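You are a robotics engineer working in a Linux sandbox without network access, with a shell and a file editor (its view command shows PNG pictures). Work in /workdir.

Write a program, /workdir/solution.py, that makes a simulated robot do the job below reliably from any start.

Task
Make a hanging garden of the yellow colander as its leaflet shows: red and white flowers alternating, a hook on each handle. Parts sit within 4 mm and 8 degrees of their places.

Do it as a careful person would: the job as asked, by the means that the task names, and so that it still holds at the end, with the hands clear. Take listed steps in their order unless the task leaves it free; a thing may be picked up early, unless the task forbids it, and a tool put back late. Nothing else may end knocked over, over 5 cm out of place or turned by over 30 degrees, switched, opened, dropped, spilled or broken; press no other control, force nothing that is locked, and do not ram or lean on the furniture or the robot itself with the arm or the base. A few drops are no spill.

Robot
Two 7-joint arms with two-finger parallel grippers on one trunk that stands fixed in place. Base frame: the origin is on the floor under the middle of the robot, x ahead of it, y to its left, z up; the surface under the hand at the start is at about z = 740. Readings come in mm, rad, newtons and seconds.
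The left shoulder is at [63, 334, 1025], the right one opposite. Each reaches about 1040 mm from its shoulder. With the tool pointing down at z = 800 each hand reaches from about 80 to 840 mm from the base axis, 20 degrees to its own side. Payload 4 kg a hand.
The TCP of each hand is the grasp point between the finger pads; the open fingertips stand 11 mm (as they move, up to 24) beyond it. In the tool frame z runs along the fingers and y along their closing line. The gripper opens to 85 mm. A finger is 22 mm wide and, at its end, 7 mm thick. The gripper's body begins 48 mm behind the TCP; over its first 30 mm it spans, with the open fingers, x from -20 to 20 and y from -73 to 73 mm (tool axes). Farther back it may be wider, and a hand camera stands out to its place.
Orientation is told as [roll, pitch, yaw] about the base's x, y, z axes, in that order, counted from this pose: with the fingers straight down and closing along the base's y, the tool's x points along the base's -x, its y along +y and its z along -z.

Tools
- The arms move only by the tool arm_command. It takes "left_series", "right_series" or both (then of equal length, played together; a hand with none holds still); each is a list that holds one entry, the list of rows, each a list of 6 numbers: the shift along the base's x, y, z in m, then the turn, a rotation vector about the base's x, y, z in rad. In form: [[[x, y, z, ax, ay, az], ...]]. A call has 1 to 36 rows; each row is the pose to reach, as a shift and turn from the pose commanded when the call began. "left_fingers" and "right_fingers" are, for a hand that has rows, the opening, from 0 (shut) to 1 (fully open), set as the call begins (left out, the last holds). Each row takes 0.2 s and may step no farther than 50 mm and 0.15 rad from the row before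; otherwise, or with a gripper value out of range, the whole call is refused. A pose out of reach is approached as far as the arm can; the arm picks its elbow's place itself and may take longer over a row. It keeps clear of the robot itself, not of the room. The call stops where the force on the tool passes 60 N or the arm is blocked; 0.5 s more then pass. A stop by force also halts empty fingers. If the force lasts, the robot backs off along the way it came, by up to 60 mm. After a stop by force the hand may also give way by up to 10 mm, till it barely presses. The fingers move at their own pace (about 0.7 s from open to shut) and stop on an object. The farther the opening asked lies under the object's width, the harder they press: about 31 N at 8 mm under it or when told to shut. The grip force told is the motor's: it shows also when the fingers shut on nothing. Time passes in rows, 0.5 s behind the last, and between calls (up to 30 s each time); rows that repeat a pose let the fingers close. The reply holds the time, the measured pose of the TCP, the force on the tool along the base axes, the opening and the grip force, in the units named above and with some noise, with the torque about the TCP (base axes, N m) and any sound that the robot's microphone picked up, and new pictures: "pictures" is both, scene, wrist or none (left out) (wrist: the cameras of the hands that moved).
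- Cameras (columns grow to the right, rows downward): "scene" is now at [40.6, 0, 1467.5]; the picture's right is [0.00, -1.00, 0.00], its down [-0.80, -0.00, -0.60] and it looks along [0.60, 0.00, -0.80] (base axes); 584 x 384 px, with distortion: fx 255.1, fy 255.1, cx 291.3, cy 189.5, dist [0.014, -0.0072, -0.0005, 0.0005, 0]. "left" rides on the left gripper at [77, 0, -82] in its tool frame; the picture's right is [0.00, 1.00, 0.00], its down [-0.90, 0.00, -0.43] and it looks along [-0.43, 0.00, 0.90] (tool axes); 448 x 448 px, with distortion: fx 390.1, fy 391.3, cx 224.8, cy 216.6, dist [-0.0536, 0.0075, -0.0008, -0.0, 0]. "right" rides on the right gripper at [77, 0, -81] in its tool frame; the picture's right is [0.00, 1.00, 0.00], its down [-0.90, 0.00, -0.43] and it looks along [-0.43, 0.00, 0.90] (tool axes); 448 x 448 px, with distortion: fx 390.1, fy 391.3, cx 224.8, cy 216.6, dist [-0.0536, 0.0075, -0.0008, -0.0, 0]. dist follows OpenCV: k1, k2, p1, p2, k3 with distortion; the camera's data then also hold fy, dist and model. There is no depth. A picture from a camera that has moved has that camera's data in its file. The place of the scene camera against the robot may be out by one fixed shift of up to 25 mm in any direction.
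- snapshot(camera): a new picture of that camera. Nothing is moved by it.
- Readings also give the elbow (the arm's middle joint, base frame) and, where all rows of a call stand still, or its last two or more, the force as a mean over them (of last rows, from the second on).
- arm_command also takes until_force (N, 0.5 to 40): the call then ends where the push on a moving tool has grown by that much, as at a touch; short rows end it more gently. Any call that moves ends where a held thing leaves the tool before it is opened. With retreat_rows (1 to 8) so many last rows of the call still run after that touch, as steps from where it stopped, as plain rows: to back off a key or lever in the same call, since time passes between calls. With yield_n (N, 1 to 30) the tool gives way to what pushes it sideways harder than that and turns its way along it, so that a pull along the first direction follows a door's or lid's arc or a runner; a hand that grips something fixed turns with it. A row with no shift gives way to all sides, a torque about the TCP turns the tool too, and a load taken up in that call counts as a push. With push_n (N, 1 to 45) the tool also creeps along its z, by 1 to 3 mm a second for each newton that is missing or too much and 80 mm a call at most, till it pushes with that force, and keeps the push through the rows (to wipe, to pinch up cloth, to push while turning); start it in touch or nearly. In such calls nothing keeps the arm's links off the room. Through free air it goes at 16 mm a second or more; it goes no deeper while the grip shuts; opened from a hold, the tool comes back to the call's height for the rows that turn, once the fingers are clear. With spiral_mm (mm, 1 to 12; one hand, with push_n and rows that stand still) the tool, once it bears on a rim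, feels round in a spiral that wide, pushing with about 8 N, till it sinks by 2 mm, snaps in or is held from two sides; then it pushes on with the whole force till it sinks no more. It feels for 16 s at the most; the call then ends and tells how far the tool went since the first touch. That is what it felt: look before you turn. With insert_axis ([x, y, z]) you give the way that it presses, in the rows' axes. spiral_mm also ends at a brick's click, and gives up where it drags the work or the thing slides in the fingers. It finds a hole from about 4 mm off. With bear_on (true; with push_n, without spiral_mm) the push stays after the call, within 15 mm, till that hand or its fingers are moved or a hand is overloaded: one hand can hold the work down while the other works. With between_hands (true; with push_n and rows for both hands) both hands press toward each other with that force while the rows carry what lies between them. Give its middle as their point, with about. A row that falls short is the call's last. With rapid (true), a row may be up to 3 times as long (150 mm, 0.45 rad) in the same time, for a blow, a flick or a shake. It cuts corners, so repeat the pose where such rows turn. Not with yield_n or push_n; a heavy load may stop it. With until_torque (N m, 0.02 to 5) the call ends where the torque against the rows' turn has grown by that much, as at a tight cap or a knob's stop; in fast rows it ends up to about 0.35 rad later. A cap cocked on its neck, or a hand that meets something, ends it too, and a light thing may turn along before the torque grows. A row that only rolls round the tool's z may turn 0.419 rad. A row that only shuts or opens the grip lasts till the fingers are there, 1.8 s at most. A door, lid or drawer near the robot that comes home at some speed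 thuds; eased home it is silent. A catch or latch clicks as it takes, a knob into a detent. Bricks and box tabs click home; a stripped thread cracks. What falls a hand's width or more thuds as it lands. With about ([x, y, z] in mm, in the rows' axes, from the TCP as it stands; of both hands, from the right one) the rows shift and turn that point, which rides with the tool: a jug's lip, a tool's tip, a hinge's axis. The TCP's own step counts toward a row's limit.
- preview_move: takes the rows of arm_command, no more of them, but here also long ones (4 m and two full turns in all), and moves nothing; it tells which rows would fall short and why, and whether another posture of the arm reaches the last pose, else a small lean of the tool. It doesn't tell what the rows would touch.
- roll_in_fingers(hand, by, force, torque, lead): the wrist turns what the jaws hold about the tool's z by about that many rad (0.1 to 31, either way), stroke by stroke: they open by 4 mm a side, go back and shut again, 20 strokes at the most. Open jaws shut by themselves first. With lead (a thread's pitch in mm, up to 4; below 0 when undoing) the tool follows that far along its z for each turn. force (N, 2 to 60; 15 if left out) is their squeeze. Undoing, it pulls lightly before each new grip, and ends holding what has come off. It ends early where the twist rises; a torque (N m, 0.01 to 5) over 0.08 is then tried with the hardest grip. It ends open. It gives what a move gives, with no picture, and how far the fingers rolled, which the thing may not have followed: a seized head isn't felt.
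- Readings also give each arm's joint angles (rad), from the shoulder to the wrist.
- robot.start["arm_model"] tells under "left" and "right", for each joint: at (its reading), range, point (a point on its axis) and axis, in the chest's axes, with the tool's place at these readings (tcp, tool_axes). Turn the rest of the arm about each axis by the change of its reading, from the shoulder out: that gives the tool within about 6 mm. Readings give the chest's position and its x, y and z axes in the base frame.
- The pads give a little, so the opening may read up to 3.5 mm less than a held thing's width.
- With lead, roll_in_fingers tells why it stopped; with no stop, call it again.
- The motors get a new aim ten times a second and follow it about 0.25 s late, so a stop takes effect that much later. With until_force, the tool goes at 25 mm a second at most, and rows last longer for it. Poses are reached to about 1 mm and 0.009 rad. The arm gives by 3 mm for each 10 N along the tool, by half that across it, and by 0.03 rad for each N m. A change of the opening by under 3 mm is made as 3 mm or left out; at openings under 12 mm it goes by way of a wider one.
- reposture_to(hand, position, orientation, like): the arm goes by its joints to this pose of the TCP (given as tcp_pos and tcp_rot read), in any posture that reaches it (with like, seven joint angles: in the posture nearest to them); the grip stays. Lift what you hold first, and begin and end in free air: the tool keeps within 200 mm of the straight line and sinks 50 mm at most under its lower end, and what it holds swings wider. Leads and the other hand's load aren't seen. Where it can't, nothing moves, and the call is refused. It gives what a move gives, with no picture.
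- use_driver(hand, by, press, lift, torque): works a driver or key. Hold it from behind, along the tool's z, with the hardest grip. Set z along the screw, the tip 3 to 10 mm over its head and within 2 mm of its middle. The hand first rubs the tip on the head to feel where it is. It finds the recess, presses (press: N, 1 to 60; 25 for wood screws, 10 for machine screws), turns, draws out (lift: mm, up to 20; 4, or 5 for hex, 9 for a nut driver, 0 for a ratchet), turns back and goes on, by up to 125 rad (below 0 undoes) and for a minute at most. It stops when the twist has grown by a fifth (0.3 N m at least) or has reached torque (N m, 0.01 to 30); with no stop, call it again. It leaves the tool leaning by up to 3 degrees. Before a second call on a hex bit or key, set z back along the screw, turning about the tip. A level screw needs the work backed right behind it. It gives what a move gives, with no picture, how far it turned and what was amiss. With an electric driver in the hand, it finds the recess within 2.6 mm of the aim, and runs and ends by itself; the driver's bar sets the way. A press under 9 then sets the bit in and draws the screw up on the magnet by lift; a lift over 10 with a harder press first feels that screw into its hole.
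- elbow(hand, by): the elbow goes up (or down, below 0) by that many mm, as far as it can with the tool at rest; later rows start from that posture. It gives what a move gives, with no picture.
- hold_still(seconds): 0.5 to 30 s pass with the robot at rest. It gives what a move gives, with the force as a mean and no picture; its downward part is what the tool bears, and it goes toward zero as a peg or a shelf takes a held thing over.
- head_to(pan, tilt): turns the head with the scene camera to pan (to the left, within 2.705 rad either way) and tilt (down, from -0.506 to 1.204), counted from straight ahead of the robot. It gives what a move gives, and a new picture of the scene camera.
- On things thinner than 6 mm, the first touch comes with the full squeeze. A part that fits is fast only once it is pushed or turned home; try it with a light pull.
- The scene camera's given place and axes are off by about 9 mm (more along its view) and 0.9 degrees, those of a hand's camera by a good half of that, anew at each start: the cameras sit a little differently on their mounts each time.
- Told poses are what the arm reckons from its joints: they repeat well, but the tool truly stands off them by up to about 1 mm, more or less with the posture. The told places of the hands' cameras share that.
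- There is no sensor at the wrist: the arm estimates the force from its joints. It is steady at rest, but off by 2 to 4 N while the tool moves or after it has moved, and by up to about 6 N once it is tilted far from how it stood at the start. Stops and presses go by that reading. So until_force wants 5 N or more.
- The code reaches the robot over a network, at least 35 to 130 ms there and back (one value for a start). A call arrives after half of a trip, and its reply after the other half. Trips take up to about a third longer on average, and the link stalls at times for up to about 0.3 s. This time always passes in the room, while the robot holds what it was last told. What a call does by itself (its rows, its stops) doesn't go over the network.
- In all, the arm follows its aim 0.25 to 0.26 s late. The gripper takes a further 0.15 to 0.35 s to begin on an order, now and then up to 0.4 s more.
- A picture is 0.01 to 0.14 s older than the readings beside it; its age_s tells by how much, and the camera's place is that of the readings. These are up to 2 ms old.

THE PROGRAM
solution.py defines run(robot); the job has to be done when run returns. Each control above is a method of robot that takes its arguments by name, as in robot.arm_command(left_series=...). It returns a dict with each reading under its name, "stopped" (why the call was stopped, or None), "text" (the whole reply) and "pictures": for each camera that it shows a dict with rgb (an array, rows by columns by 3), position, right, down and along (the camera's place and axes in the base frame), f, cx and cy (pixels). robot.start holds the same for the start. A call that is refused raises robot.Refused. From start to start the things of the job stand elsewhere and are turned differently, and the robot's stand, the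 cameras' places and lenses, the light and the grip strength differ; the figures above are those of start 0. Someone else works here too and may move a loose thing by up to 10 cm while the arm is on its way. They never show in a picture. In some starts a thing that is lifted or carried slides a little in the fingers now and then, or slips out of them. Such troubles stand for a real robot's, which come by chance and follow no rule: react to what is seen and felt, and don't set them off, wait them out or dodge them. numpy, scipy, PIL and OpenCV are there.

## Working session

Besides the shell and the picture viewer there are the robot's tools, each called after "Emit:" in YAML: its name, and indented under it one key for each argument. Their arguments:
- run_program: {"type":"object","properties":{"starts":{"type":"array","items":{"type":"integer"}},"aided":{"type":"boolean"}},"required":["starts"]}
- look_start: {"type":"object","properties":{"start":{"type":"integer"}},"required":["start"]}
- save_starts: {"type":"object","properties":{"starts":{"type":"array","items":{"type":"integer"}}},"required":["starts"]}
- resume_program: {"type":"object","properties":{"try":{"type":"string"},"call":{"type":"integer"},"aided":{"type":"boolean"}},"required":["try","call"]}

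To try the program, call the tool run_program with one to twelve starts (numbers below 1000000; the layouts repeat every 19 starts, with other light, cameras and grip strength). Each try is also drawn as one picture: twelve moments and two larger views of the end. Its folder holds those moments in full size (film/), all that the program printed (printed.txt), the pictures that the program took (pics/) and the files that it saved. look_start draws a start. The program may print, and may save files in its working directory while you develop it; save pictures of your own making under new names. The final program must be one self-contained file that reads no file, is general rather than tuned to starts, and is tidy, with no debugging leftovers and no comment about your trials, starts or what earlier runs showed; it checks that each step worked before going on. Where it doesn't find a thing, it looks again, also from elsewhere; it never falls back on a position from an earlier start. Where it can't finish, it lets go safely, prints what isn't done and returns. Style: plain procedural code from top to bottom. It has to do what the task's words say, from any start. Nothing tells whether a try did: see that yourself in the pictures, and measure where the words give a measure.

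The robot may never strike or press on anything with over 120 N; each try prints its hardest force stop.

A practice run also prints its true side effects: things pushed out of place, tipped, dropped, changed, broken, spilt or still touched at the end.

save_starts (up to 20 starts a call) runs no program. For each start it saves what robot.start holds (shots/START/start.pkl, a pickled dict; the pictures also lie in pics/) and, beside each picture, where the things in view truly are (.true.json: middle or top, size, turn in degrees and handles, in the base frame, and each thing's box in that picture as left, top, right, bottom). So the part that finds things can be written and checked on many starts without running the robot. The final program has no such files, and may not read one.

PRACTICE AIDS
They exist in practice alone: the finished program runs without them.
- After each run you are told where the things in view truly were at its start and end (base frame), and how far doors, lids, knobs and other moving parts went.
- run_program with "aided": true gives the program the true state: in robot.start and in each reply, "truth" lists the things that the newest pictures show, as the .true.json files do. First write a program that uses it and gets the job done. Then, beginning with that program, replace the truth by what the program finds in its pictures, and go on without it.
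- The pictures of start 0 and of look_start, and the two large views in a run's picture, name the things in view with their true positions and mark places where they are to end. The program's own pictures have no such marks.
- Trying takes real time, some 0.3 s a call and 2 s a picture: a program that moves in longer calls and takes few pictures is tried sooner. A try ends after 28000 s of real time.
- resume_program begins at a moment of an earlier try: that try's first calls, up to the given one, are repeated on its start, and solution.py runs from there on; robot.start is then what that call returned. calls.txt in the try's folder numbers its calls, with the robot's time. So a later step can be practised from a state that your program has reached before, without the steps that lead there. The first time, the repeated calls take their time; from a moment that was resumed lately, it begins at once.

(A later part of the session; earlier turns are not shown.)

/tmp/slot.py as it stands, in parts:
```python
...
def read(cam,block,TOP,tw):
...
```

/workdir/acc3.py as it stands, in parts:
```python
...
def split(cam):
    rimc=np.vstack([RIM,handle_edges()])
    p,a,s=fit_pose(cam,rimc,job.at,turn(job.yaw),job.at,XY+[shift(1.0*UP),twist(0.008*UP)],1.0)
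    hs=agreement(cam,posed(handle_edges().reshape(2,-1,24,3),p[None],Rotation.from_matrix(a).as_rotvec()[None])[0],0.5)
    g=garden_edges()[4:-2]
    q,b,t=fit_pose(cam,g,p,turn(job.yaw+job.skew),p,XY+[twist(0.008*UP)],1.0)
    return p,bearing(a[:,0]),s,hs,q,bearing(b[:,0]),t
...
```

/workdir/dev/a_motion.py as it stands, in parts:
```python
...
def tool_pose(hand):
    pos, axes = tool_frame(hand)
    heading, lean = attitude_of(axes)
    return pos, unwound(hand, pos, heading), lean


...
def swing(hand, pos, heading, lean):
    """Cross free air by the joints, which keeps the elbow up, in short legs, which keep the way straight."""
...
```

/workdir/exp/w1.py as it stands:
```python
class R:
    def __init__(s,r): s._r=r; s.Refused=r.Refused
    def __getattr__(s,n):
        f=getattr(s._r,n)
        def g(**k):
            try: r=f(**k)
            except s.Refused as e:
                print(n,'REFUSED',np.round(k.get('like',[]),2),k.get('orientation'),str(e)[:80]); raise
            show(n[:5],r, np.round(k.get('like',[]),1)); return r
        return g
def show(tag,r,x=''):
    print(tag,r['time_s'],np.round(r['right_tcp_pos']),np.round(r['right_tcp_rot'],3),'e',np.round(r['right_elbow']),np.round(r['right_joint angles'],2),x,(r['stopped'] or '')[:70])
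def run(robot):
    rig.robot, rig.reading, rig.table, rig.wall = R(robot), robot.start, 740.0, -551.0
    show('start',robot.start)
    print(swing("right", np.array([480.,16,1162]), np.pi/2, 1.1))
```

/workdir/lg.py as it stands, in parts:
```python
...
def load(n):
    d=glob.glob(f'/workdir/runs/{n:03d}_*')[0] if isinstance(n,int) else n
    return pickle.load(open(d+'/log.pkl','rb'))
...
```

Emit:
resume_program:
  try: "091_start206"
  call: 681

```text
start 206: the program ran to its end; ended at 1121 s after 4 calls; force stops 0; side effects: cp hook1 is still touched; picture: runs/093_start206/film.png
truly, at the start (base frame, mm): yellow colander middle [506.0, 252.0, 805.0], turned -8.0 degrees; blue cup stopper middle [720.0, 427.0, 756.0], turned -107.0 degrees; cork pot disc middle [546.0, 545.0, 751.0], turned 89.0 degrees; clay watering cup middle [717.0, 258.0, 780.0], turned 64.0 degrees; round drain pad middle [714.0, 350.0, 750.0], turned 95.0 degrees; white flower plug middle [639.0, -340.0, 788.0], turned 14.0 degrees; red flower plug middle [582.0, -97.0, 788.0], turned 0.0 degrees; little clay pot middle [511.0, -178.0, 767.0], turned -139.0 degrees; white flower plug middle [744.0, -388.0, 788.0], turned -175.0 degrees; little clay pot middle [550.0, 6.0, 767.0], turned -78.0 degrees; red flower plug middle [736.0, -193.0, 788.0], turned 103.0 degrees; little clay pot middle [709.0, -51.0, 767.0], turned -110.0 degrees; large steel hook middle [831.0, -120.0, 770.0], turned -66.0 degrees; little clay pot middle [619.0, -171.0, 767.0], turned 168.0 degrees; red flower plug middle [439.0, -62.0, 788.0], turned -140.0 degrees; little clay pot middle [700.0, 33.0, 767.0], turned 80.0 degrees
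truly, at the end (base frame, mm): yellow colander middle [506.0, 252.0, 805.0], turned -8.0 degrees; blue cup stopper middle [506.0, 251.0, 911.0], turned -127.0 degrees; cork pot disc middle [506.0, 252.0, 875.0], turned 52.0 degrees; clay watering cup middle [507.0, 252.0, 864.0], turned 63.0 degrees; round drain pad middle [507.0, 253.0, 782.0], turned 135.0 degrees; white flower plug middle [445.0, 299.0, 882.0], turned 25.0 degrees; red flower plug middle [567.0, 205.0, 882.0], turned 71.0 degrees; little clay pot middle [435.0, 223.0, 857.0], turned -129.0 degrees; white flower plug middle [495.0, 176.0, 882.0], turned -85.0 degrees; little clay pot middle [577.0, 282.0, 857.0], turned -48.0 degrees; red flower plug middle [517.0, 329.0, 882.0], turned 133.0 degrees; little clay pot middle [567.0, 204.0, 857.0], turned -138.0 degrees; large steel hook middle [371.0, 271.0, 845.0], turned 172.0 degrees; little clay pot middle [496.0, 176.0, 857.0], turned -164.0 degrees; red flower plug middle [435.0, 223.0, 882.0], turned -140.0 degrees; little clay pot middle [444.0, 299.0, 857.0], turned 77.0 degrees
start 1107.5 [ 839. -186.  974.] [ 0.009  1.297 -2.711] e [ 374. -327. 1305.] [ 0.03  0.84 -0.02  1.63  0.59 -0.69 -0.34]  
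repos 1113.8 [ 839. -186.  974.] [ 0.     0.403 -2.723] e [ 418. -288. 1242.] [ 0.13  1.03 -0.04  0.49 -0.08  1.24  0.29] [ 0.1  1.   0.   0.5 -0.1  1.2  0.3] 
repos 1116.0 [ 659.  -84. 1068.] [ 2.000e-03  4.010e-01 -2.143e+00] e [ 292. -274. 1371.] [ 0.26  0.6  -0.01  1.03 -0.27  1.22  0.79] [ 0.3  0.6  0.   1.  -0.3  1.2  0.8] 
repos 1117.7 [ 480.   17. 1163.] [ 0.002  0.4   -1.569] e [ 207. -256. 1412.] [ 0.5   0.4   0.01  1.06 -0.35  1.49  1.08] [ 0.5  0.4  0.   1.1 -0.4  1.5  1.1] 
repos 1120.9 [ 480.   16. 1163.] [ 0.     1.096 -1.567] e [ 196. -317. 1423.] [ 0.13  0.33 -0.04  1.63 -1.16  1.25  1.85] [ 0.2  0.3  0.   1.6 -1.2  1.3  1.9] 
None
```

```bash
cd /workdir; grep -n "def cross" -A22 dev/e_plan.py; sed -n 676,704p runs/091_start206/calls.txt | tr '\n' ';'; cat runs/093_start206/calls.txt | tail -8
```

```text
409:def cross(hand, pos, heading, lean, radius=0.0, below=0.0):
410-    """Travel to above a point, just clear of all on the way. A load has a radius and hangs below the TCP."""
411-    take_turn(hand)
412-    way = np.linspace(tool_frame(hand)[0][:2], pos[:2], 30)
413-    points = obstacles()
414-    near = points[cKDTree(way).query(points[:, :2])[0] < max(95, radius + 50), 2]
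415-    return travel(hand, pos, heading, lean, near.max(initial=rig.table + 130) + 35 + max(below, 35))
676 1100.8 s arm_command;677 1102.6 s arm_command;678 1104.7 s arm_command;679 1105.5 s arm_command;680 1107.2 s arm_command;681 1108.8 s arm_command;682 1112.5 s reposture_to;683 1118.0 s arm_command;684 1120.0 s arm_command;685 1120.9 s arm_command;686 1121.8 s arm_command;687 1122.4 s reposture_to;688 1124.3 s arm_command;689 1125.2 s arm_command;690 1125.9 s reposture_to;691 1126.9 s reposture_to;692 1128.4 s arm_command;693 1129.0 s arm_command;694 1129.9 s reposture_to;695 1130.6 s reposture_to;696 1132.8 s arm_command;697 1133.6 s arm_command;698 1136.0 s reposture_to;699 1140.1 s reposture_to;700 1143.1 s reposture_to;701 1146.3 s reposture_to;702 1147.3 s arm_command;703 1149.8 s arm_command;704 1150.6 s arm_command;678 1103.4 s arm_command
679 1104.1 s arm_command
680 1105.9 s arm_command
681 1107.5 s arm_command
682 1113.8 s reposture_to
683 1116.0 s reposture_to
684 1117.7 s reposture_to
685 1120.9 s reposture_to
```

```bash
cd /workdir && python - <<'E'
s=open('exp/w1.py').read()
s=s.replace('''    print(swing("right", np.array''','''    pos,h,l=tool_pose("right")
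    print(swing("right", pos, h, 0.85))
    print(swing("right", np.array''')
open('exp/w2.py','w').write(s)
E
(cat dev/a_motion.py exp/w2.py | grep -v '#DEV') > solution.py
```

```text
(no output)
```

Emit:
resume_program:
  try: "091_start206"
  call: 681

```text
start 206: the program ran to its end; ended at 1121 s after 5 calls; force stops 0; side effects: cp hook1 is still touched; picture: runs/094_start206/film.png
truly, at the start (base frame, mm): yellow colander middle [506.0, 252.0, 805.0], turned -8.0 degrees; blue cup stopper middle [720.0, 427.0, 756.0], turned -107.0 degrees; cork pot disc middle [546.0, 545.0, 751.0], turned 89.0 degrees; clay watering cup middle [717.0, 258.0, 780.0], turned 64.0 degrees; round drain pad middle [714.0, 350.0, 750.0], turned 95.0 degrees; white flower plug middle [639.0, -340.0, 788.0], turned 14.0 degrees; red flower plug middle [582.0, -97.0, 788.0], turned 0.0 degrees; little clay pot middle [511.0, -178.0, 767.0], turned -139.0 degrees; white flower plug middle [744.0, -388.0, 788.0], turned -175.0 degrees; little clay pot middle [550.0, 6.0, 767.0], turned -78.0 degrees; red flower plug middle [736.0, -193.0, 788.0], turned 103.0 degrees; little clay pot middle [709.0, -51.0, 767.0], turned -110.0 degrees; large steel hook middle [831.0, -120.0, 770.0], turned -66.0 degrees; little clay pot middle [619.0, -171.0, 767.0], turned 168.0 degrees; red flower plug middle [439.0, -62.0, 788.0], turned -140.0 degrees; little clay pot middle [700.0, 33.0, 767.0], turned 80.0 degrees
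truly, at the end (base frame, mm): yellow colander middle [506.0, 252.0, 805.0], turned -8.0 degrees; blue cup stopper middle [506.0, 251.0, 911.0], turned -127.0 degrees; cork pot disc middle [506.0, 252.0, 875.0], turned 52.0 degrees; clay watering cup middle [507.0, 252.0, 864.0], turned 63.0 degrees; white flower plug middle [445.0, 299.0, 882.0], turned 25.0 degrees; red flower plug middle [567.0, 205.0, 882.0], turned 71.0 degrees; little clay pot middle [435.0, 223.0, 857.0], turned -129.0 degrees; white flower plug middle [495.0, 176.0, 882.0], turned -85.0 degrees; little clay pot middle [577.0, 282.0, 857.0], turned -48.0 degrees; red flower plug middle [517.0, 329.0, 882.0], turned 133.0 degrees; little clay pot middle [567.0, 204.0, 857.0], turned -138.0 degrees; large steel hook middle [371.0, 271.0, 845.0], turned 172.0 degrees; little clay pot middle [496.0, 176.0, 857.0], turned -164.0 degrees; red flower plug middle [435.0, 223.0, 882.0], turned -140.0 degrees; little clay pot middle [444.0, 299.0, 857.0], turned 77.0 degrees; little clay pot middle [516.0, 329.0, 857.0], turned 64.0 degrees
start 1107.5 [ 839. -186.  974.] [ 0.009  1.297 -2.711] e [ 374. -327. 1305.] [ 0.03  0.84 -0.02  1.63  0.59 -0.69 -0.34]  
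reposture_to REFUSED [ 0.09  0.77  0.    1.3  -0.8   0.35  0.99] [0.0, 0.85, -2.719664779290863] it found no way there; nothing moved
arm_c 1109.6 [ 839. -187.  973.] [-0.003  0.855 -2.723] e [ 378. -450. 1273.] [-0.34  0.95 -0.9   1.28  1.02  0.41 -0.36] [] 
None
repos 1115.4 [ 660.  -86. 1068.] [-0.005  0.627 -2.148] e [ 263. -302. 1392.] [ 0.16  0.51 -0.02  1.3  -0.54  0.95  1.05] [ 0.2  0.5  0.   1.3 -0.6  0.9  1.1] 
repos 1117.7 [ 480.   17. 1162.] [ 0.     0.395 -1.569] e [ 208. -255. 1412.] [ 0.5   0.4   0.01  1.05 -0.35  1.5   1.08] [ 0.5  0.4  0.   1.1 -0.4  1.5  1.1] 
repos 1120.9 [ 480.   16. 1163.] [ 0.     1.103 -1.573] e [ 195. -317. 1423.] [ 0.13  0.33 -0.04  1.64 -1.17  1.24  1.86] [ 0.2  0.3  0.   1.6 -1.2  1.3  1.9] 
None
```

```bash
cd /workdir && python - <<'E'
s=open('exp/w1.py').read()
s=s.replace('''    print(swing("right", np.array''','''    print(robot.start["text"][:150])
    pos,h,l=tool_pose("right")
    print(swing("right", pos, h, 0.4))
    print(swing("right", np.array''')
open('exp/w3.py','w').write(s)
E
(cat dev/a_motion.py exp/w3.py | grep -v '#DEV') > solution.py
python - <<'E'
import glob,re,collections
c=collections.Counter(); n=0
for f in sorted(glob.glob('/workdir/runs/0[5-9]*/log.txt')):
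    n+=1
    for l in open(f):
        if 'REFUSED' in l:
            m=re.search(r'REFUSED (\w+) \(\[(.*?)\], (.*?), (.*?)\)',l)
            c[(f.split('/')[3],m.group(1),m.group(4))]+=1
print(n,sum(c.values())); print(sorted(c.items()))
E
```

```text
28 12
[(('056_start64', 'right', '-0.90'), 1), (('062_start114', 'right', '1.47'), 1), (('063_start114', 'right', '0.60'), 1), (('063_start114', 'right', '0.72'), 1), (('067_start143', 'right', '-0.47'), 1), (('067_start143', 'right', '0.19'), 1), (('068_start143', 'right', '1.27'), 1), (('074_start157', 'right', '0.40'), 1), (('092_start206', 'right', '-0.10'), 2), (('092_start206', 'right', '-1.80'), 2)]
```

Emit:
resume_program:
  try: "091_start206"
  call: 682

```text
start 206: the program ran to its end; ended at 1116 s after 3 calls; force stops 0; side effects: cp hook1 is still touched; cp hook1 does not stay where it was left; pressed on wallx- with the arm or base; picture: runs/095_start206/film.png
truly, at the start (base frame, mm): yellow colander middle [506.0, 252.0, 805.0], turned -8.0 degrees; blue cup stopper middle [720.0, 427.0, 756.0], turned -107.0 degrees; cork pot disc middle [546.0, 545.0, 751.0], turned 89.0 degrees; clay watering cup middle [717.0, 258.0, 780.0], turned 64.0 degrees; round drain pad middle [714.0, 350.0, 750.0], turned 95.0 degrees; white flower plug middle [639.0, -340.0, 788.0], turned 14.0 degrees; red flower plug middle [582.0, -97.0, 788.0], turned 0.0 degrees; little clay pot middle [511.0, -178.0, 767.0], turned -139.0 degrees; white flower plug middle [744.0, -388.0, 788.0], turned -175.0 degrees; little clay pot middle [550.0, 6.0, 767.0], turned -78.0 degrees; red flower plug middle [736.0, -193.0, 788.0], turned 103.0 degrees; little clay pot middle [709.0, -51.0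, 767.0], turned -110.0 degrees; large steel hook middle [831.0, -120.0, 770.0], turned -66.0 degrees; little clay pot middle [619.0, -171.0, 767.0], turned 168.0 degrees; red flower plug middle [439.0, -62.0, 788.0], turned -140.0 degrees; little clay pot middle [700.0, 33.0, 767.0], turned 80.0 degrees
truly, at the end (base frame, mm): yellow colander middle [506.0, 252.0, 805.0], turned -8.0 degrees; blue cup stopper middle [506.0, 251.0, 911.0], turned -127.0 degrees; cork pot disc middle [506.0, 252.0, 875.0], turned 52.0 degrees; clay watering cup middle [507.0, 252.0, 864.0], turned 63.0 degrees; white flower plug middle [445.0, 299.0, 882.0], turned 25.0 degrees; red flower plug middle [567.0, 205.0, 882.0], turned 71.0 degrees; little clay pot middle [435.0, 223.0, 857.0], turned -129.0 degrees; white flower plug middle [495.0, 176.0, 882.0], turned -85.0 degrees; little clay pot middle [577.0, 282.0, 857.0], turned -48.0 degrees; red flower plug middle [517.0, 329.0, 882.0], turned 133.0 degrees; little clay pot middle [567.0, 204.0, 857.0], turned -138.0 degrees; large steel hook middle [371.0, 271.0, 845.0], turned 172.0 degrees; little clay pot middle [496.0, 176.0, 857.0], turned -164.0 degrees; red flower plug middle [435.0, 223.0, 882.0], turned -140.0 degrees; little clay pot middle [444.0, 299.0, 857.0], turned 77.0 degrees; little clay pot middle [516.0, 329.0, 857.0], turned 64.0 degrees
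start 1111.5 [ 863. -245.  946.] [ 0.384  0.976 -2.241] e [ 377. -499. 1244.] [-0.47  1.03 -0.81  1.35  0.84  0.06  0.18]  stopped (right hand): the arm was blocked; the commanded pose is now t
time_s: 1111.5
left_tcp_pos: [300.0, 591.8, 1094.3]
left_tcp_rot: [0.005, 0.002, -3.14]
left_contact_force: [6.7, 7.6, 1.3]
left_moment: [-0.69, 0.56,
repos 1115.1 [ 834. -134. 1082.] [ 1.03   0.607 -1.272] e [ 365. -498. 1261.] [-0.48  0.99 -1.16  1.31  0.96  0.25  0.81] [ 0.   1.1  0.   0.4 -0.2  1.3  0.6] stopped (right hand): the arm was blocked (upper arm on something outs
stopped (right hand): the arm was blocked (upper arm on something outside); the commanded pose is now the measured one
reposture_to REFUSED [ 0.03  0.59  0.    1.26 -1.08  1.21  1.69] [0.0, 1.0164369245527258, -1.80124407677501] it found no way there; nothing moved
arm_c 1116.3 [ 836. -154. 1083.] [ 1.017  0.438 -1.269] e [ 356. -481. 1283.] [-0.44  0.92 -1.1   1.29  0.96  0.32  0.9 ] [] stopped in row 1 (right hand): the arm was blocked (upper arm on somet
stopped in row 1 (right hand): the arm was blocked (upper arm on something outside); the commanded pose is now the measured one
```

```bash
cd /workdir && cat > rp.py <<'E'
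import glob,pickle,numpy as np
from scipy.spatial.transform import Rotation as Ro
def fk(model,q):
    P=np.array(model['point'],float); A=np.array(model['axis'],float); t=np.array(model['tcp'],float)
    pts=np.vstack([P,t])
    for j in range(6,-1,-1):
        R=Ro.from_rotvec(A[j]*(q[j]-model['at'][j])); pts[j+1:]=R.apply(pts[j+1:]-P[j])+P[j]
    return pts+[0,0,1025]
def line(model,q0,q1,n=15):
    T=np.array([fk(model,q)[-1] for q in np.linspace(q0,q1,n)])
    a,b=T[0],T[-1]; d=b-a; s=np.clip((T-a)@d/max(d@d,1),0,1)
    return min(a[2],b[2])-T[:,2].min(), np.linalg.norm(T-a-s[:,None]*d,axis=1).max()
if __name__=='__main__':
    out=[]
    for f in sorted(glob.glob('runs/0[4-9]*/log.pkl'))[-70:]:
        L=pickle.load(open(f,'rb')); M=L[0][2].get('arm_model')
        if not M: continue
        prev=L[0][2]
        for i,(n,k,r) in enumerate(L):
            if n=='reposture_to' and 'like' in k:
                h=k['hand']; q0=np.array(prev[h+'_joint angles']); q1=np.array(r[h+'_joint angles']); lk=np.array(k['like'])
                out.append((f.split('/')[1],i,h,q0,q1,lk,r['time_s']-prev['time_s'],r['stopped'],M[h],np.array(r[h+'_elbow'])))
            if 'left_joint angles' in r: prev=r
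    pickle.dump(out,open('rp.pkl','wb')); print(len(out))
E
time python rp.py; python - <<'E'
import pickle,numpy as np
from rp import *
O=pickle.load(open('/workdir/rp.pkl','rb'))
print({k:np.shape(v) for k,v in O[0][8].items()})
np.set_printoptions(precision=2,suppress=True,linewidth=200)
dq=np.array([np.abs(o[4]-o[3]).max() for o in O]); dt=np.array([o[6] for o in O]); err=np.array([np.abs(o[4]-o[5]).max() for o in O]); q3=np.array([abs(o[4][2]) for o in O])
print('err',np.percentile(err,[50,90,99,99.9,100]),'q3',np.percentile(q3,[50,90,99,99.9,100]))
for o,e in zip(O,err):
    if abs(o[4][2])>0.2 or e>0.6: print(o[0],o[1],o[2][0],o[3],o[4],o[5],round(o[6],1),(o[7] or '')[:40],'line %.0f %.0f'%line(o[8],o[3],o[5]))
E
```

```text
6190
{'at': (7,), 'range': (7, 2), 'point': (7, 3), 'axis': (7, 3), 'slides': (7,), 'tcp': (3,), 'tool_axes': (3, 3)}
err [0.02 0.07 0.22 0.46 2.01] q3 [0.02 0.07 0.2  0.34 0.68]
045_start61 7 l [ 0.28  0.02 -0.13  1.6   0.    1.09 -0.  ] [ 0.38 -0.02 -0.23  1.63  0.26  1.17 -0.67] [ 0.63 -0.02  0.    1.64  0.28  1.18 -0.69] 3.9  line 3 3
046_start62 521 r [ 0.09  0.15 -0.04  1.75  0.03  0.95 -0.07] [ 0.63  0.05 -0.2   1.87  0.13  0.95 -0.37] [ 0.82  0.04  0.    1.88  0.11  0.95 -0.35] 2.6  line 0 22
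046_start64 655 l [-0.78  0.08  0.03  1.6  -0.    1.46  0.82] [-0.47 -0.02 -0.22  1.86 -0.1   1.1   0.43] [-0.24 -0.03  0.    1.87 -0.09  1.1   0.41] 2.2  line 0 19
046_start65 32 l [-0.78  0.08  0.04  1.6  -0.    1.46  0.82] [-0.39  0.01 -0.27  1.76 -0.07  1.16  0.34] [-0.12  0.01  0.    1.76 -0.07  1.16  0.33] 2.5  line 0 25
046_start65 719 r [-0.46 -0.07  0.1   1.76  0.01  1.46  0.55] [-0.12 -0.01 -0.26  1.86 -0.03  1.08  0.13] [ 0.14 -0.02  0.    1.87 -0.03  1.08  0.13] 2.4  line 0 25
046_start66 75 l [-0.18 -0.17 -0.02  1.78 -0.04  1.32  0.17] [ 0.41 -0.01 -0.22  1.62  0.27  1.18 -0.69] [ 0.63 -0.02  0.    1.64  0.28  1.18 -0.69] 3.2  line 0 21
046_start67 2 l [ 0.42  0.14  0.05  1.42 -0.01  1.59  1.72] [ 0.05 -0.05  0.22  1.67  0.01  1.51  1.22] [-0.18 -0.04  0.    1.67  0.    1.51  1.23] 2.2  line 0 17
046_start67 7 r [-0.09 -0.17  0.03  1.83  0.    1.48  0.12] [ 0.12  0.01 -0.22  1.76  0.02  1.15 -0.08] [ 0.35 -0.    0.    1.77  0.02  1.15 -0.09] 1.9  line 0 17
046_start67 502 r [ 0.37  0.01 -0.02  2.06 -0.09  0.78  0.28] [ 0.04 -0.04  0.33  2.1  -0.31  1.13  1.83] [-0.3  -0.02  0.    2.09 -0.33  1.13  1.84] 5.3  line 7 15
046_start68 474 r [ 0.32  0.17 -0.05  1.72  0.08  0.97 -0.23] [ 0.31  0.17 -0.05  1.72  0.07  0.97 -0.22] [ 0.95  0.35  0.    1.47  0.14  1.05 -0.47] 0.8 stopped (right hand): the held thing lef line 0 22
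046_start68 496 l [-0.72  0.08  0.09  1.6  -0.01  1.46  0.81] [-0.35 -0.02 -0.23  1.81 -0.04  1.31  0.75] [-0.11 -0.03  0.    1.82 -0.03  1.31  0.73] 2.4  line 0 23
046_start69 6 r [-0.12 -0.17  0.01  1.84  0.    1.47  0.13] [ 0.1   0.03 -0.24  1.75  0.03  1.15 -0.09] [ 0.33  0.02  0.    1.75  0.02  1.15 -0.08] 1.9  line 0 17
046_start69 76 l [-0.15 -0.17 -0.    1.78 -0.03  1.32  0.15] [ 0.41 -0.01 -0.22  1.62  0.27  1.18 -0.68] [ 0.63 -0.02  0.    1.64  0.28  1.18 -0.69] 3.1  line 0 21
046_start69 620 r [-0.38 -0.04  0.02  2.07 -0.26  0.91  0.9 ] [-0.11  0.01 -0.25  2.01 -0.14  0.77  0.37] [ 0.14  0.    0.    2.02 -0.15  0.77  0.38] 2.3  line 0 10
046_start69 884 r [-0.82  0.08 -0.01  1.6   0.    1.46  0.81] [-0.5  -0.02 -0.27  1.87 -0.1   1.1   0.42] [-0.22 -0.03  0.    1.88 -0.09  1.1   0.4 ] 2.3  line 0 20
046_start70 76 l [-0.14 -0.17  0.    1.77 -0.03  1.32  0.15] [ 0.41 -0.02 -0.22  1.63  0.27  1.18 -0.68] [ 0.63 -0.02  0.    1.64  0.28  1.18 -0.69] 3.3  line 0 21
046_start70 837 l [-0.75  0.08  0.07  1.6  -0.01  1.46  0.81] [-0.38 -0.02 -0.24  1.87 -0.09  1.1   0.37] [-0.13 -0.03  0.    1.87 -0.08  1.09  0.36] 2.4  line 0 25
046_start71 214 l [ 0.33  0.12  0.06  1.71 -0.02  1.11  0.08] [ 0.04 -0.04  0.27  1.79 -0.03  1.29  0.41] [-0.24 -0.03  0.    1.78 -0.04  1.29  0.42] 2.0  line 0 15
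046_start71 543 r [ 0.31 -0.16  0.04  1.97  0.07  1.04 -0.22] [-0.43 -0.01  0.26  1.7   0.01  1.46  0.69] [-0.69 -0.    0.    1.69 -0.    1.46  0.69] 3.3  line 0 33
046_start71 573 l [ 0.32  0.13  0.05  1.7  -0.03  1.11  0.08] [ 0.03 -0.04  0.27  1.79 -0.04  1.29  0.42] [-0.24 -0.02  0.    1.78 -0.04  1.29  0.42] 2.0  line 0 15
046_start71 695 r [ 0.06 -0.11  0.04  1.86 -0.07  1.27  0.52] [-0.48 -0.01  0.22  1.69 -0.    1.46  0.7 ] [-0.69 -0.    0.    1.69 -0.    1.46  0.69] 2.5  line 0 23
046_start71 744 r [ 0.29 -0.06  0.13  1.72 -0.03  1.27  0.16] [-0.37 -0.01  0.32  1.69  0.01  1.46  0.69] [-0.69 -0.    0.    1.69 -0.    1.46  0.69] 3.4  line 0 33
046_start72 3 r [-0.64  0.38 -1.39  1.45  0.37  1.62  2.43] [-0.1  -0.04 -0.22  1.68 -0.01  1.5   1.45] [ 0.14 -0.04  0.    1.68  0.    1.5   1.43] 4.3  line 17 25
046_start72 368 r [ 0.1   0.08  0.03  2.04  0.43  1.25 -2.17] [ 0.38  0.04 -0.28  2.08  0.54  0.99 -1.65] [ 0.66  0.03  0.    2.09  0.53  0.99 -1.64] 2.3  line 2 19
046_start74 383 r [ 0.19  0.08  0.06  1.98 -0.29  0.89  0.99] [-0.06 -0.01  0.34  2.08 -0.02  0.77  0.06] [-0.39 -0.    0.    2.07 -0.02  0.77  0.05] 3.4  line 2 20
046_start74 425 r [-0.42  0.18  0.04  1.71  0.01  0.95 -0.07] [ 0.11  0.02 -0.26  1.9   0.25  1.03 -0.9 ] [ 0.37  0.01  0.    1.9   0.25  1.03 -0.91] 3.1  line 1 25
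050_start65 133 r [-0.52 -0.07  0.04  1.75  0.    1.46  0.57] [-0.18 -0.02 -0.31  1.86 -0.04  1.08  0.15] [ 0.14 -0.02  0.    1.87 -0.03  1.08  0.13] 2.6  line 0 25
054_start80 132 l [-0.73  0.08  0.09  1.6  -0.01  1.46  0.82] [-0.36  0.03 -0.24  1.77 -0.04  1.32  1.03] [-0.11  0.02  0.    1.78 -0.04  1.32  1.03] 2.3  line 0 23
055_start64 329 l [-0.23 -0.11 -0.02  1.76 -0.07  1.36  0.45] [ 0.07  0.03 -0.34  1.63 -0.01  1.19  0.06] [ 0.41  0.02  0.    1.64 -0.02  1.19  0.07] 2.3  line 0 19
055_start64 439 l [-0.2  -0.11 -0.    1.76 -0.06  1.35  0.45] [ 0.09  0.03 -0.32  1.63 -0.01  1.19  0.07] [ 0.4   0.01  0.    1.65 -0.02  1.19  0.07] 2.3  line 0 19
056_start64 234 l [ 0.17  0.65 -0.    1.28 -0.08  1.28 -0.85] [-0.21  1.25 -0.68  0.53 -0.07  2.04 -0.98] [-0.06  1.2   0.    0.51 -0.59  2.13 -0.78] 3.0  line 11 20
056_start64 266 l [-0.15 -0.16 -0.01  1.77 -0.04  1.32  0.15] [ 0.42 -0.02 -0.2   1.63  0.27  1.18 -0.68] [ 0.63 -0.02  0.    1.63  0.28  1.18 -0.69] 3.2  line 0 21
056_start64 443 l [-0.16 -0.17 -0.01  1.78 -0.03  1.31  0.15] [ 0.41 -0.02 -0.21  1.62  0.27  1.19 -0.68] [ 0.63 -0.02  0.    1.63  0.28  1.18 -0.69] 3.9  line 0 21
057_start80 46 l [ 0.23  0.02 -0.19  1.59  0.01  1.1  -0.01] [ 0.33 -0.01 -0.29  1.62  0.27  1.18 -0.68] [ 0.63 -0.02  0.    1.63  0.28  1.18 -0.69] 3.2  line 2 3
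057_start80 149 l [ 0.25  0.02 -0.15  1.6  -0.    1.09  0.01] [ 0.36 -0.01 -0.26  1.62  0.27  1.18 -0.68] [ 0.63 -0.02  0.    1.63  0.28  1.18 -0.69] 6.5  line 3 3
057_start80 239 l [-0.06 -0.03 -0.06  1.86 -0.    0.87  0.  ] [ 0.15  0.02 -0.26  1.59  0.01  1.09 -0.01] [ 0.41  0.01  0.    1.6  -0.    1.09 -0.  ] 1.8  line 0 11
057_start80 297 l [ 0.22  0.02 -0.2   1.59  0.01  1.09 -0.01] [ 0.32 -0.02 -0.3   1.62  0.27  1.18 -0.68] [ 0.63 -0.02  0.    1.63  0.28  1.18 -0.69] 4.1  line 3 3
057_start80 366 l [ 0.01 -0.16  0.    1.98 -0.01  0.89  0.02] [ 0.21  0.02 -0.2   1.59  0.    1.09 -0.  ] [ 0.41  0.01  0.    1.6  -0.    1.09 -0.  ] 2.0  line 0 12
058_start80 86 r [ 0.74  0.03 -0.04  2.02  0.04  0.79 -0.11] [ 0.48 -0.04  0.2   2.09 -0.26  0.89  0.9 ] [ 0.28 -0.03  0.    2.09 -0.27  0.89  0.92] 3.7  line 3 4
062_start114 652 l [ 0.31  0.15  0.04  1.67 -0.03  1.12  0.09] [ 0.02 -0.02  0.25  1.78 -0.04  1.29  0.42] [-0.23 -0.01  0.    1.77 -0.04  1.29  0.41] 2.0  line 0 16
062_start114 779 r [ 0.29 -0.05  0.13  1.71 -0.03  1.26  0.16] [-0.13 -0.02  0.56  1.7   0.01  1.46  0.69] [-0.69 -0.    0.    1.69 -0.    1.46  0.69] 3.2  line 0 33
062_start114 780 l [-0.79  0.08  0.02  1.6  -0.    1.46  0.81] [-0.46 -0.02 -0.26  1.86 -0.1   1.1   0.4 ] [-0.19 -0.03  0.    1.87 -0.09  1.09  0.39] 2.4  line 0 22
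062_start114 786 r [-0.13 -0.02  0.56  1.7   0.01  1.46  0.69] [ 0.17 -0.03  0.21  1.87 -0.04  1.09  0.25] [-0.05 -0.03  0.    1.87 -0.06  1.09  0.27] 2.2  line 0 22
062_start114 791 r [ 0.13 -0.04  0.18  1.84 -0.05  1.12  0.26] [-0.18 -0.02  0.51  1.7   0.01  1.46  0.69] [-0.69 -0.    0.    1.69 -0.    1.46  0.69] 2.9  line 0 21
063_start114 22 r [-0.06  0.03  0.09  1.62 -0.03  1.33  0.15] [-0.34 -0.02  0.36  1.7   0.01  1.45  0.69] [-0.69 -0.    0.    1.69 -0.    1.46  0.69] 2.4  line 0 16
063_start114 32 r [-0.18  0.07  0.11  1.54 -0.14  1.34  0.66] [-0.39 -0.01  0.31  1.69  0.    1.46  0.7 ] [-0.69 -0.    0.    1.69 -0.    1.46  0.69] 2.0  line 0 14
063_start114 153 r [-0.1  -0.11 -0.02  1.95 -0.24  1.01  0.7 ] [-0.4  -0.01  0.3   1.7   0.    1.46  0.7 ] [-0.69 -0.    0.    1.69 -0.    1.46  0.69] 2.4  line 0 26
065_start123 145 r [-0.09 -0.17  0.03  1.84  0.01  1.47  0.12] [ 0.17  0.04 -0.24  1.63  0.02  1.03 -0.01] [0.41 0.03 0.   1.64 0.   1.03 0.  ] 2.2  line 0 31
065_start124 208 r [ 0.48  0.14 -0.04  1.52  0.    1.03  0.  ] [ 0.12  0.04  0.22  1.9  -0.07  0.76  0.14] [-0.08  0.04  0.    1.9  -0.05  0.76  0.1 ] 2.4  line 0 23
067_start143 631 r [-0.56  0.09 -0.01  1.95 -0.5   1.46  2.28] [-0.5   0.07 -0.03  2.13 -0.67  1.12  2.02] [ 0.52 -0.    0.    2.05 -0.01  0.49  0.01] 2.6 stopped (right hand): the held thing lef line 44 57
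067_start143 634 r [-0.5   0.01 -0.02  2.04 -0.64  1.24  1.93] [ 0.04  0.01 -0.47  2.04 -0.01  0.49  0.02] [ 0.52 -0.    0.    2.05 -0.01  0.49  0.01] 6.3  line 35 41
067_start143 653 l [-0.79  0.08  0.03  1.6  -0.    1.46  0.82] [-0.47 -0.02 -0.24  1.98 -0.07  1.04  0.43] [-0.23 -0.02  0.    1.99 -0.07  1.04  0.43] 2.3  line 0 20
069_start143 37 l [-0.14 -0.17  0.01  1.78 -0.03  1.31  0.15] [ 0.39 -0.01 -0.23  1.63  0.27  1.18 -0.69] [ 0.63 -0.02  0.    1.63  0.28  1.18 -0.69] 3.2  line 0 21
069_start143 151 l [-0.15 -0.17  0.    1.77 -0.04  1.32  0.16] [ 0.41 -0.01 -0.22  1.62  0.27  1.19 -0.68] [ 0.63 -0.02  0.    1.63  0.28  1.18 -0.69] 3.2  line 0 21
072_start157 421 r [ 0.85  0.14  0.03  1.86  0.33  0.79 -0.77] [ 0.52  0.03  0.2   1.78  0.12  0.9  -0.31] [ 0.34  0.04  0.    1.77  0.14  0.91 -0.33] 2.6  line 0 10
072_start157 465 r [-0.24  0.12  0.03  1.78 -0.04  0.94  0.12] [ 0.24  0.04 -0.26  1.87  0.25  1.03 -0.88] [ 0.5   0.03  0.    1.89  0.24  1.02 -0.87] 3.7  line 2 17
072_start157 520 r [ 0.    0.49 -0.01  1.35 -0.02  1.29  0.86] [-0.06  0.4  -0.04  1.52 -0.05  1.06  0.38] [ 0.13  0.28  0.    1.75  0.26  0.77 -0.63] 2.7 stopped (right hand): the held thing lef line 4 8
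072_start163 1 l [-0.7   0.48 -1.56  1.54  0.48  1.59  2.3 ] [-0.5  -0.02 -0.25  1.71 -0.    1.46  1.82] [-0.24 -0.03  0.    1.72  0.    1.46  1.81] 4.7  line 36 36
075_start156 145 l [-0.8   0.08  0.02  1.6  -0.    1.46  0.82] [-0.39  0.02 -0.29  1.94 -0.02  1.04  0.17] [-0.11  0.01  0.    1.95 -0.03  1.03  0.18] 2.6  line 0 25
075_start159 3 r [-0.18  0.24 -0.72  1.46  0.16  1.5   2.61] [-0.09 -0.01 -0.26  1.69 -0.    1.46  1.4 ] [ 0.18 -0.02  0.    1.7   0.    1.46  1.39] 4.3  line 3 5
075_start159 32 l [-0.77  0.08  0.04  1.6  -0.01  1.46  0.81] [-0.35 -0.02 -0.29  1.78 -0.07  1.16  0.32] [-0.04 -0.02  0.    1.79 -0.07  1.16  0.31] 2.6  line 0 30
075_start159 75 l [-0.16 -0.17 -0.01  1.77 -0.03  1.32  0.15] [ 0.41 -0.01 -0.22  1.62  0.27  1.18 -0.69] [ 0.63 -0.02  0.    1.63  0.28  1.18 -0.69] 3.2  line 0 21
075_start159 682 r [ 0.47  0.14 -0.06  1.46  0.24  1.17 -0.58] [ 0.7   0.05 -0.21  1.56  0.37  1.27 -0.98] [ 0.9   0.04  0.    1.57  0.36  1.27 -0.96] 3.5  line 0 6
075_start159 700 r [-0.47 -0.07  0.09  1.75  0.01  1.46  0.56] [-0.17  0.02 -0.22  1.62  0.01  1.36 -0.06] [ 0.05  0.02  0.    1.63  0.01  1.36 -0.05] 2.6  line 0 19
075_start161 4 r [ 0.65  0.3   1.13  1.41 -0.27  1.6  -2.68] [ 0.12  0.01  0.22  1.64 -0.    1.49 -1.47] [-0.09  0.01  0.    1.64 -0.    1.49 -1.48] 4.3  line 7 14
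092_start206 720 l [-0.74  0.08  0.07  1.6  -0.01  1.46  0.82] [-0.22  0.04 -0.3   1.49  0.02  1.58 -0.08] [ 0.07  0.03  0.    1.5   0.    1.58 -0.07] 3.3  line 0 33
real	0m3.676s
user	0m1.457s
sys	0m2.075s
```

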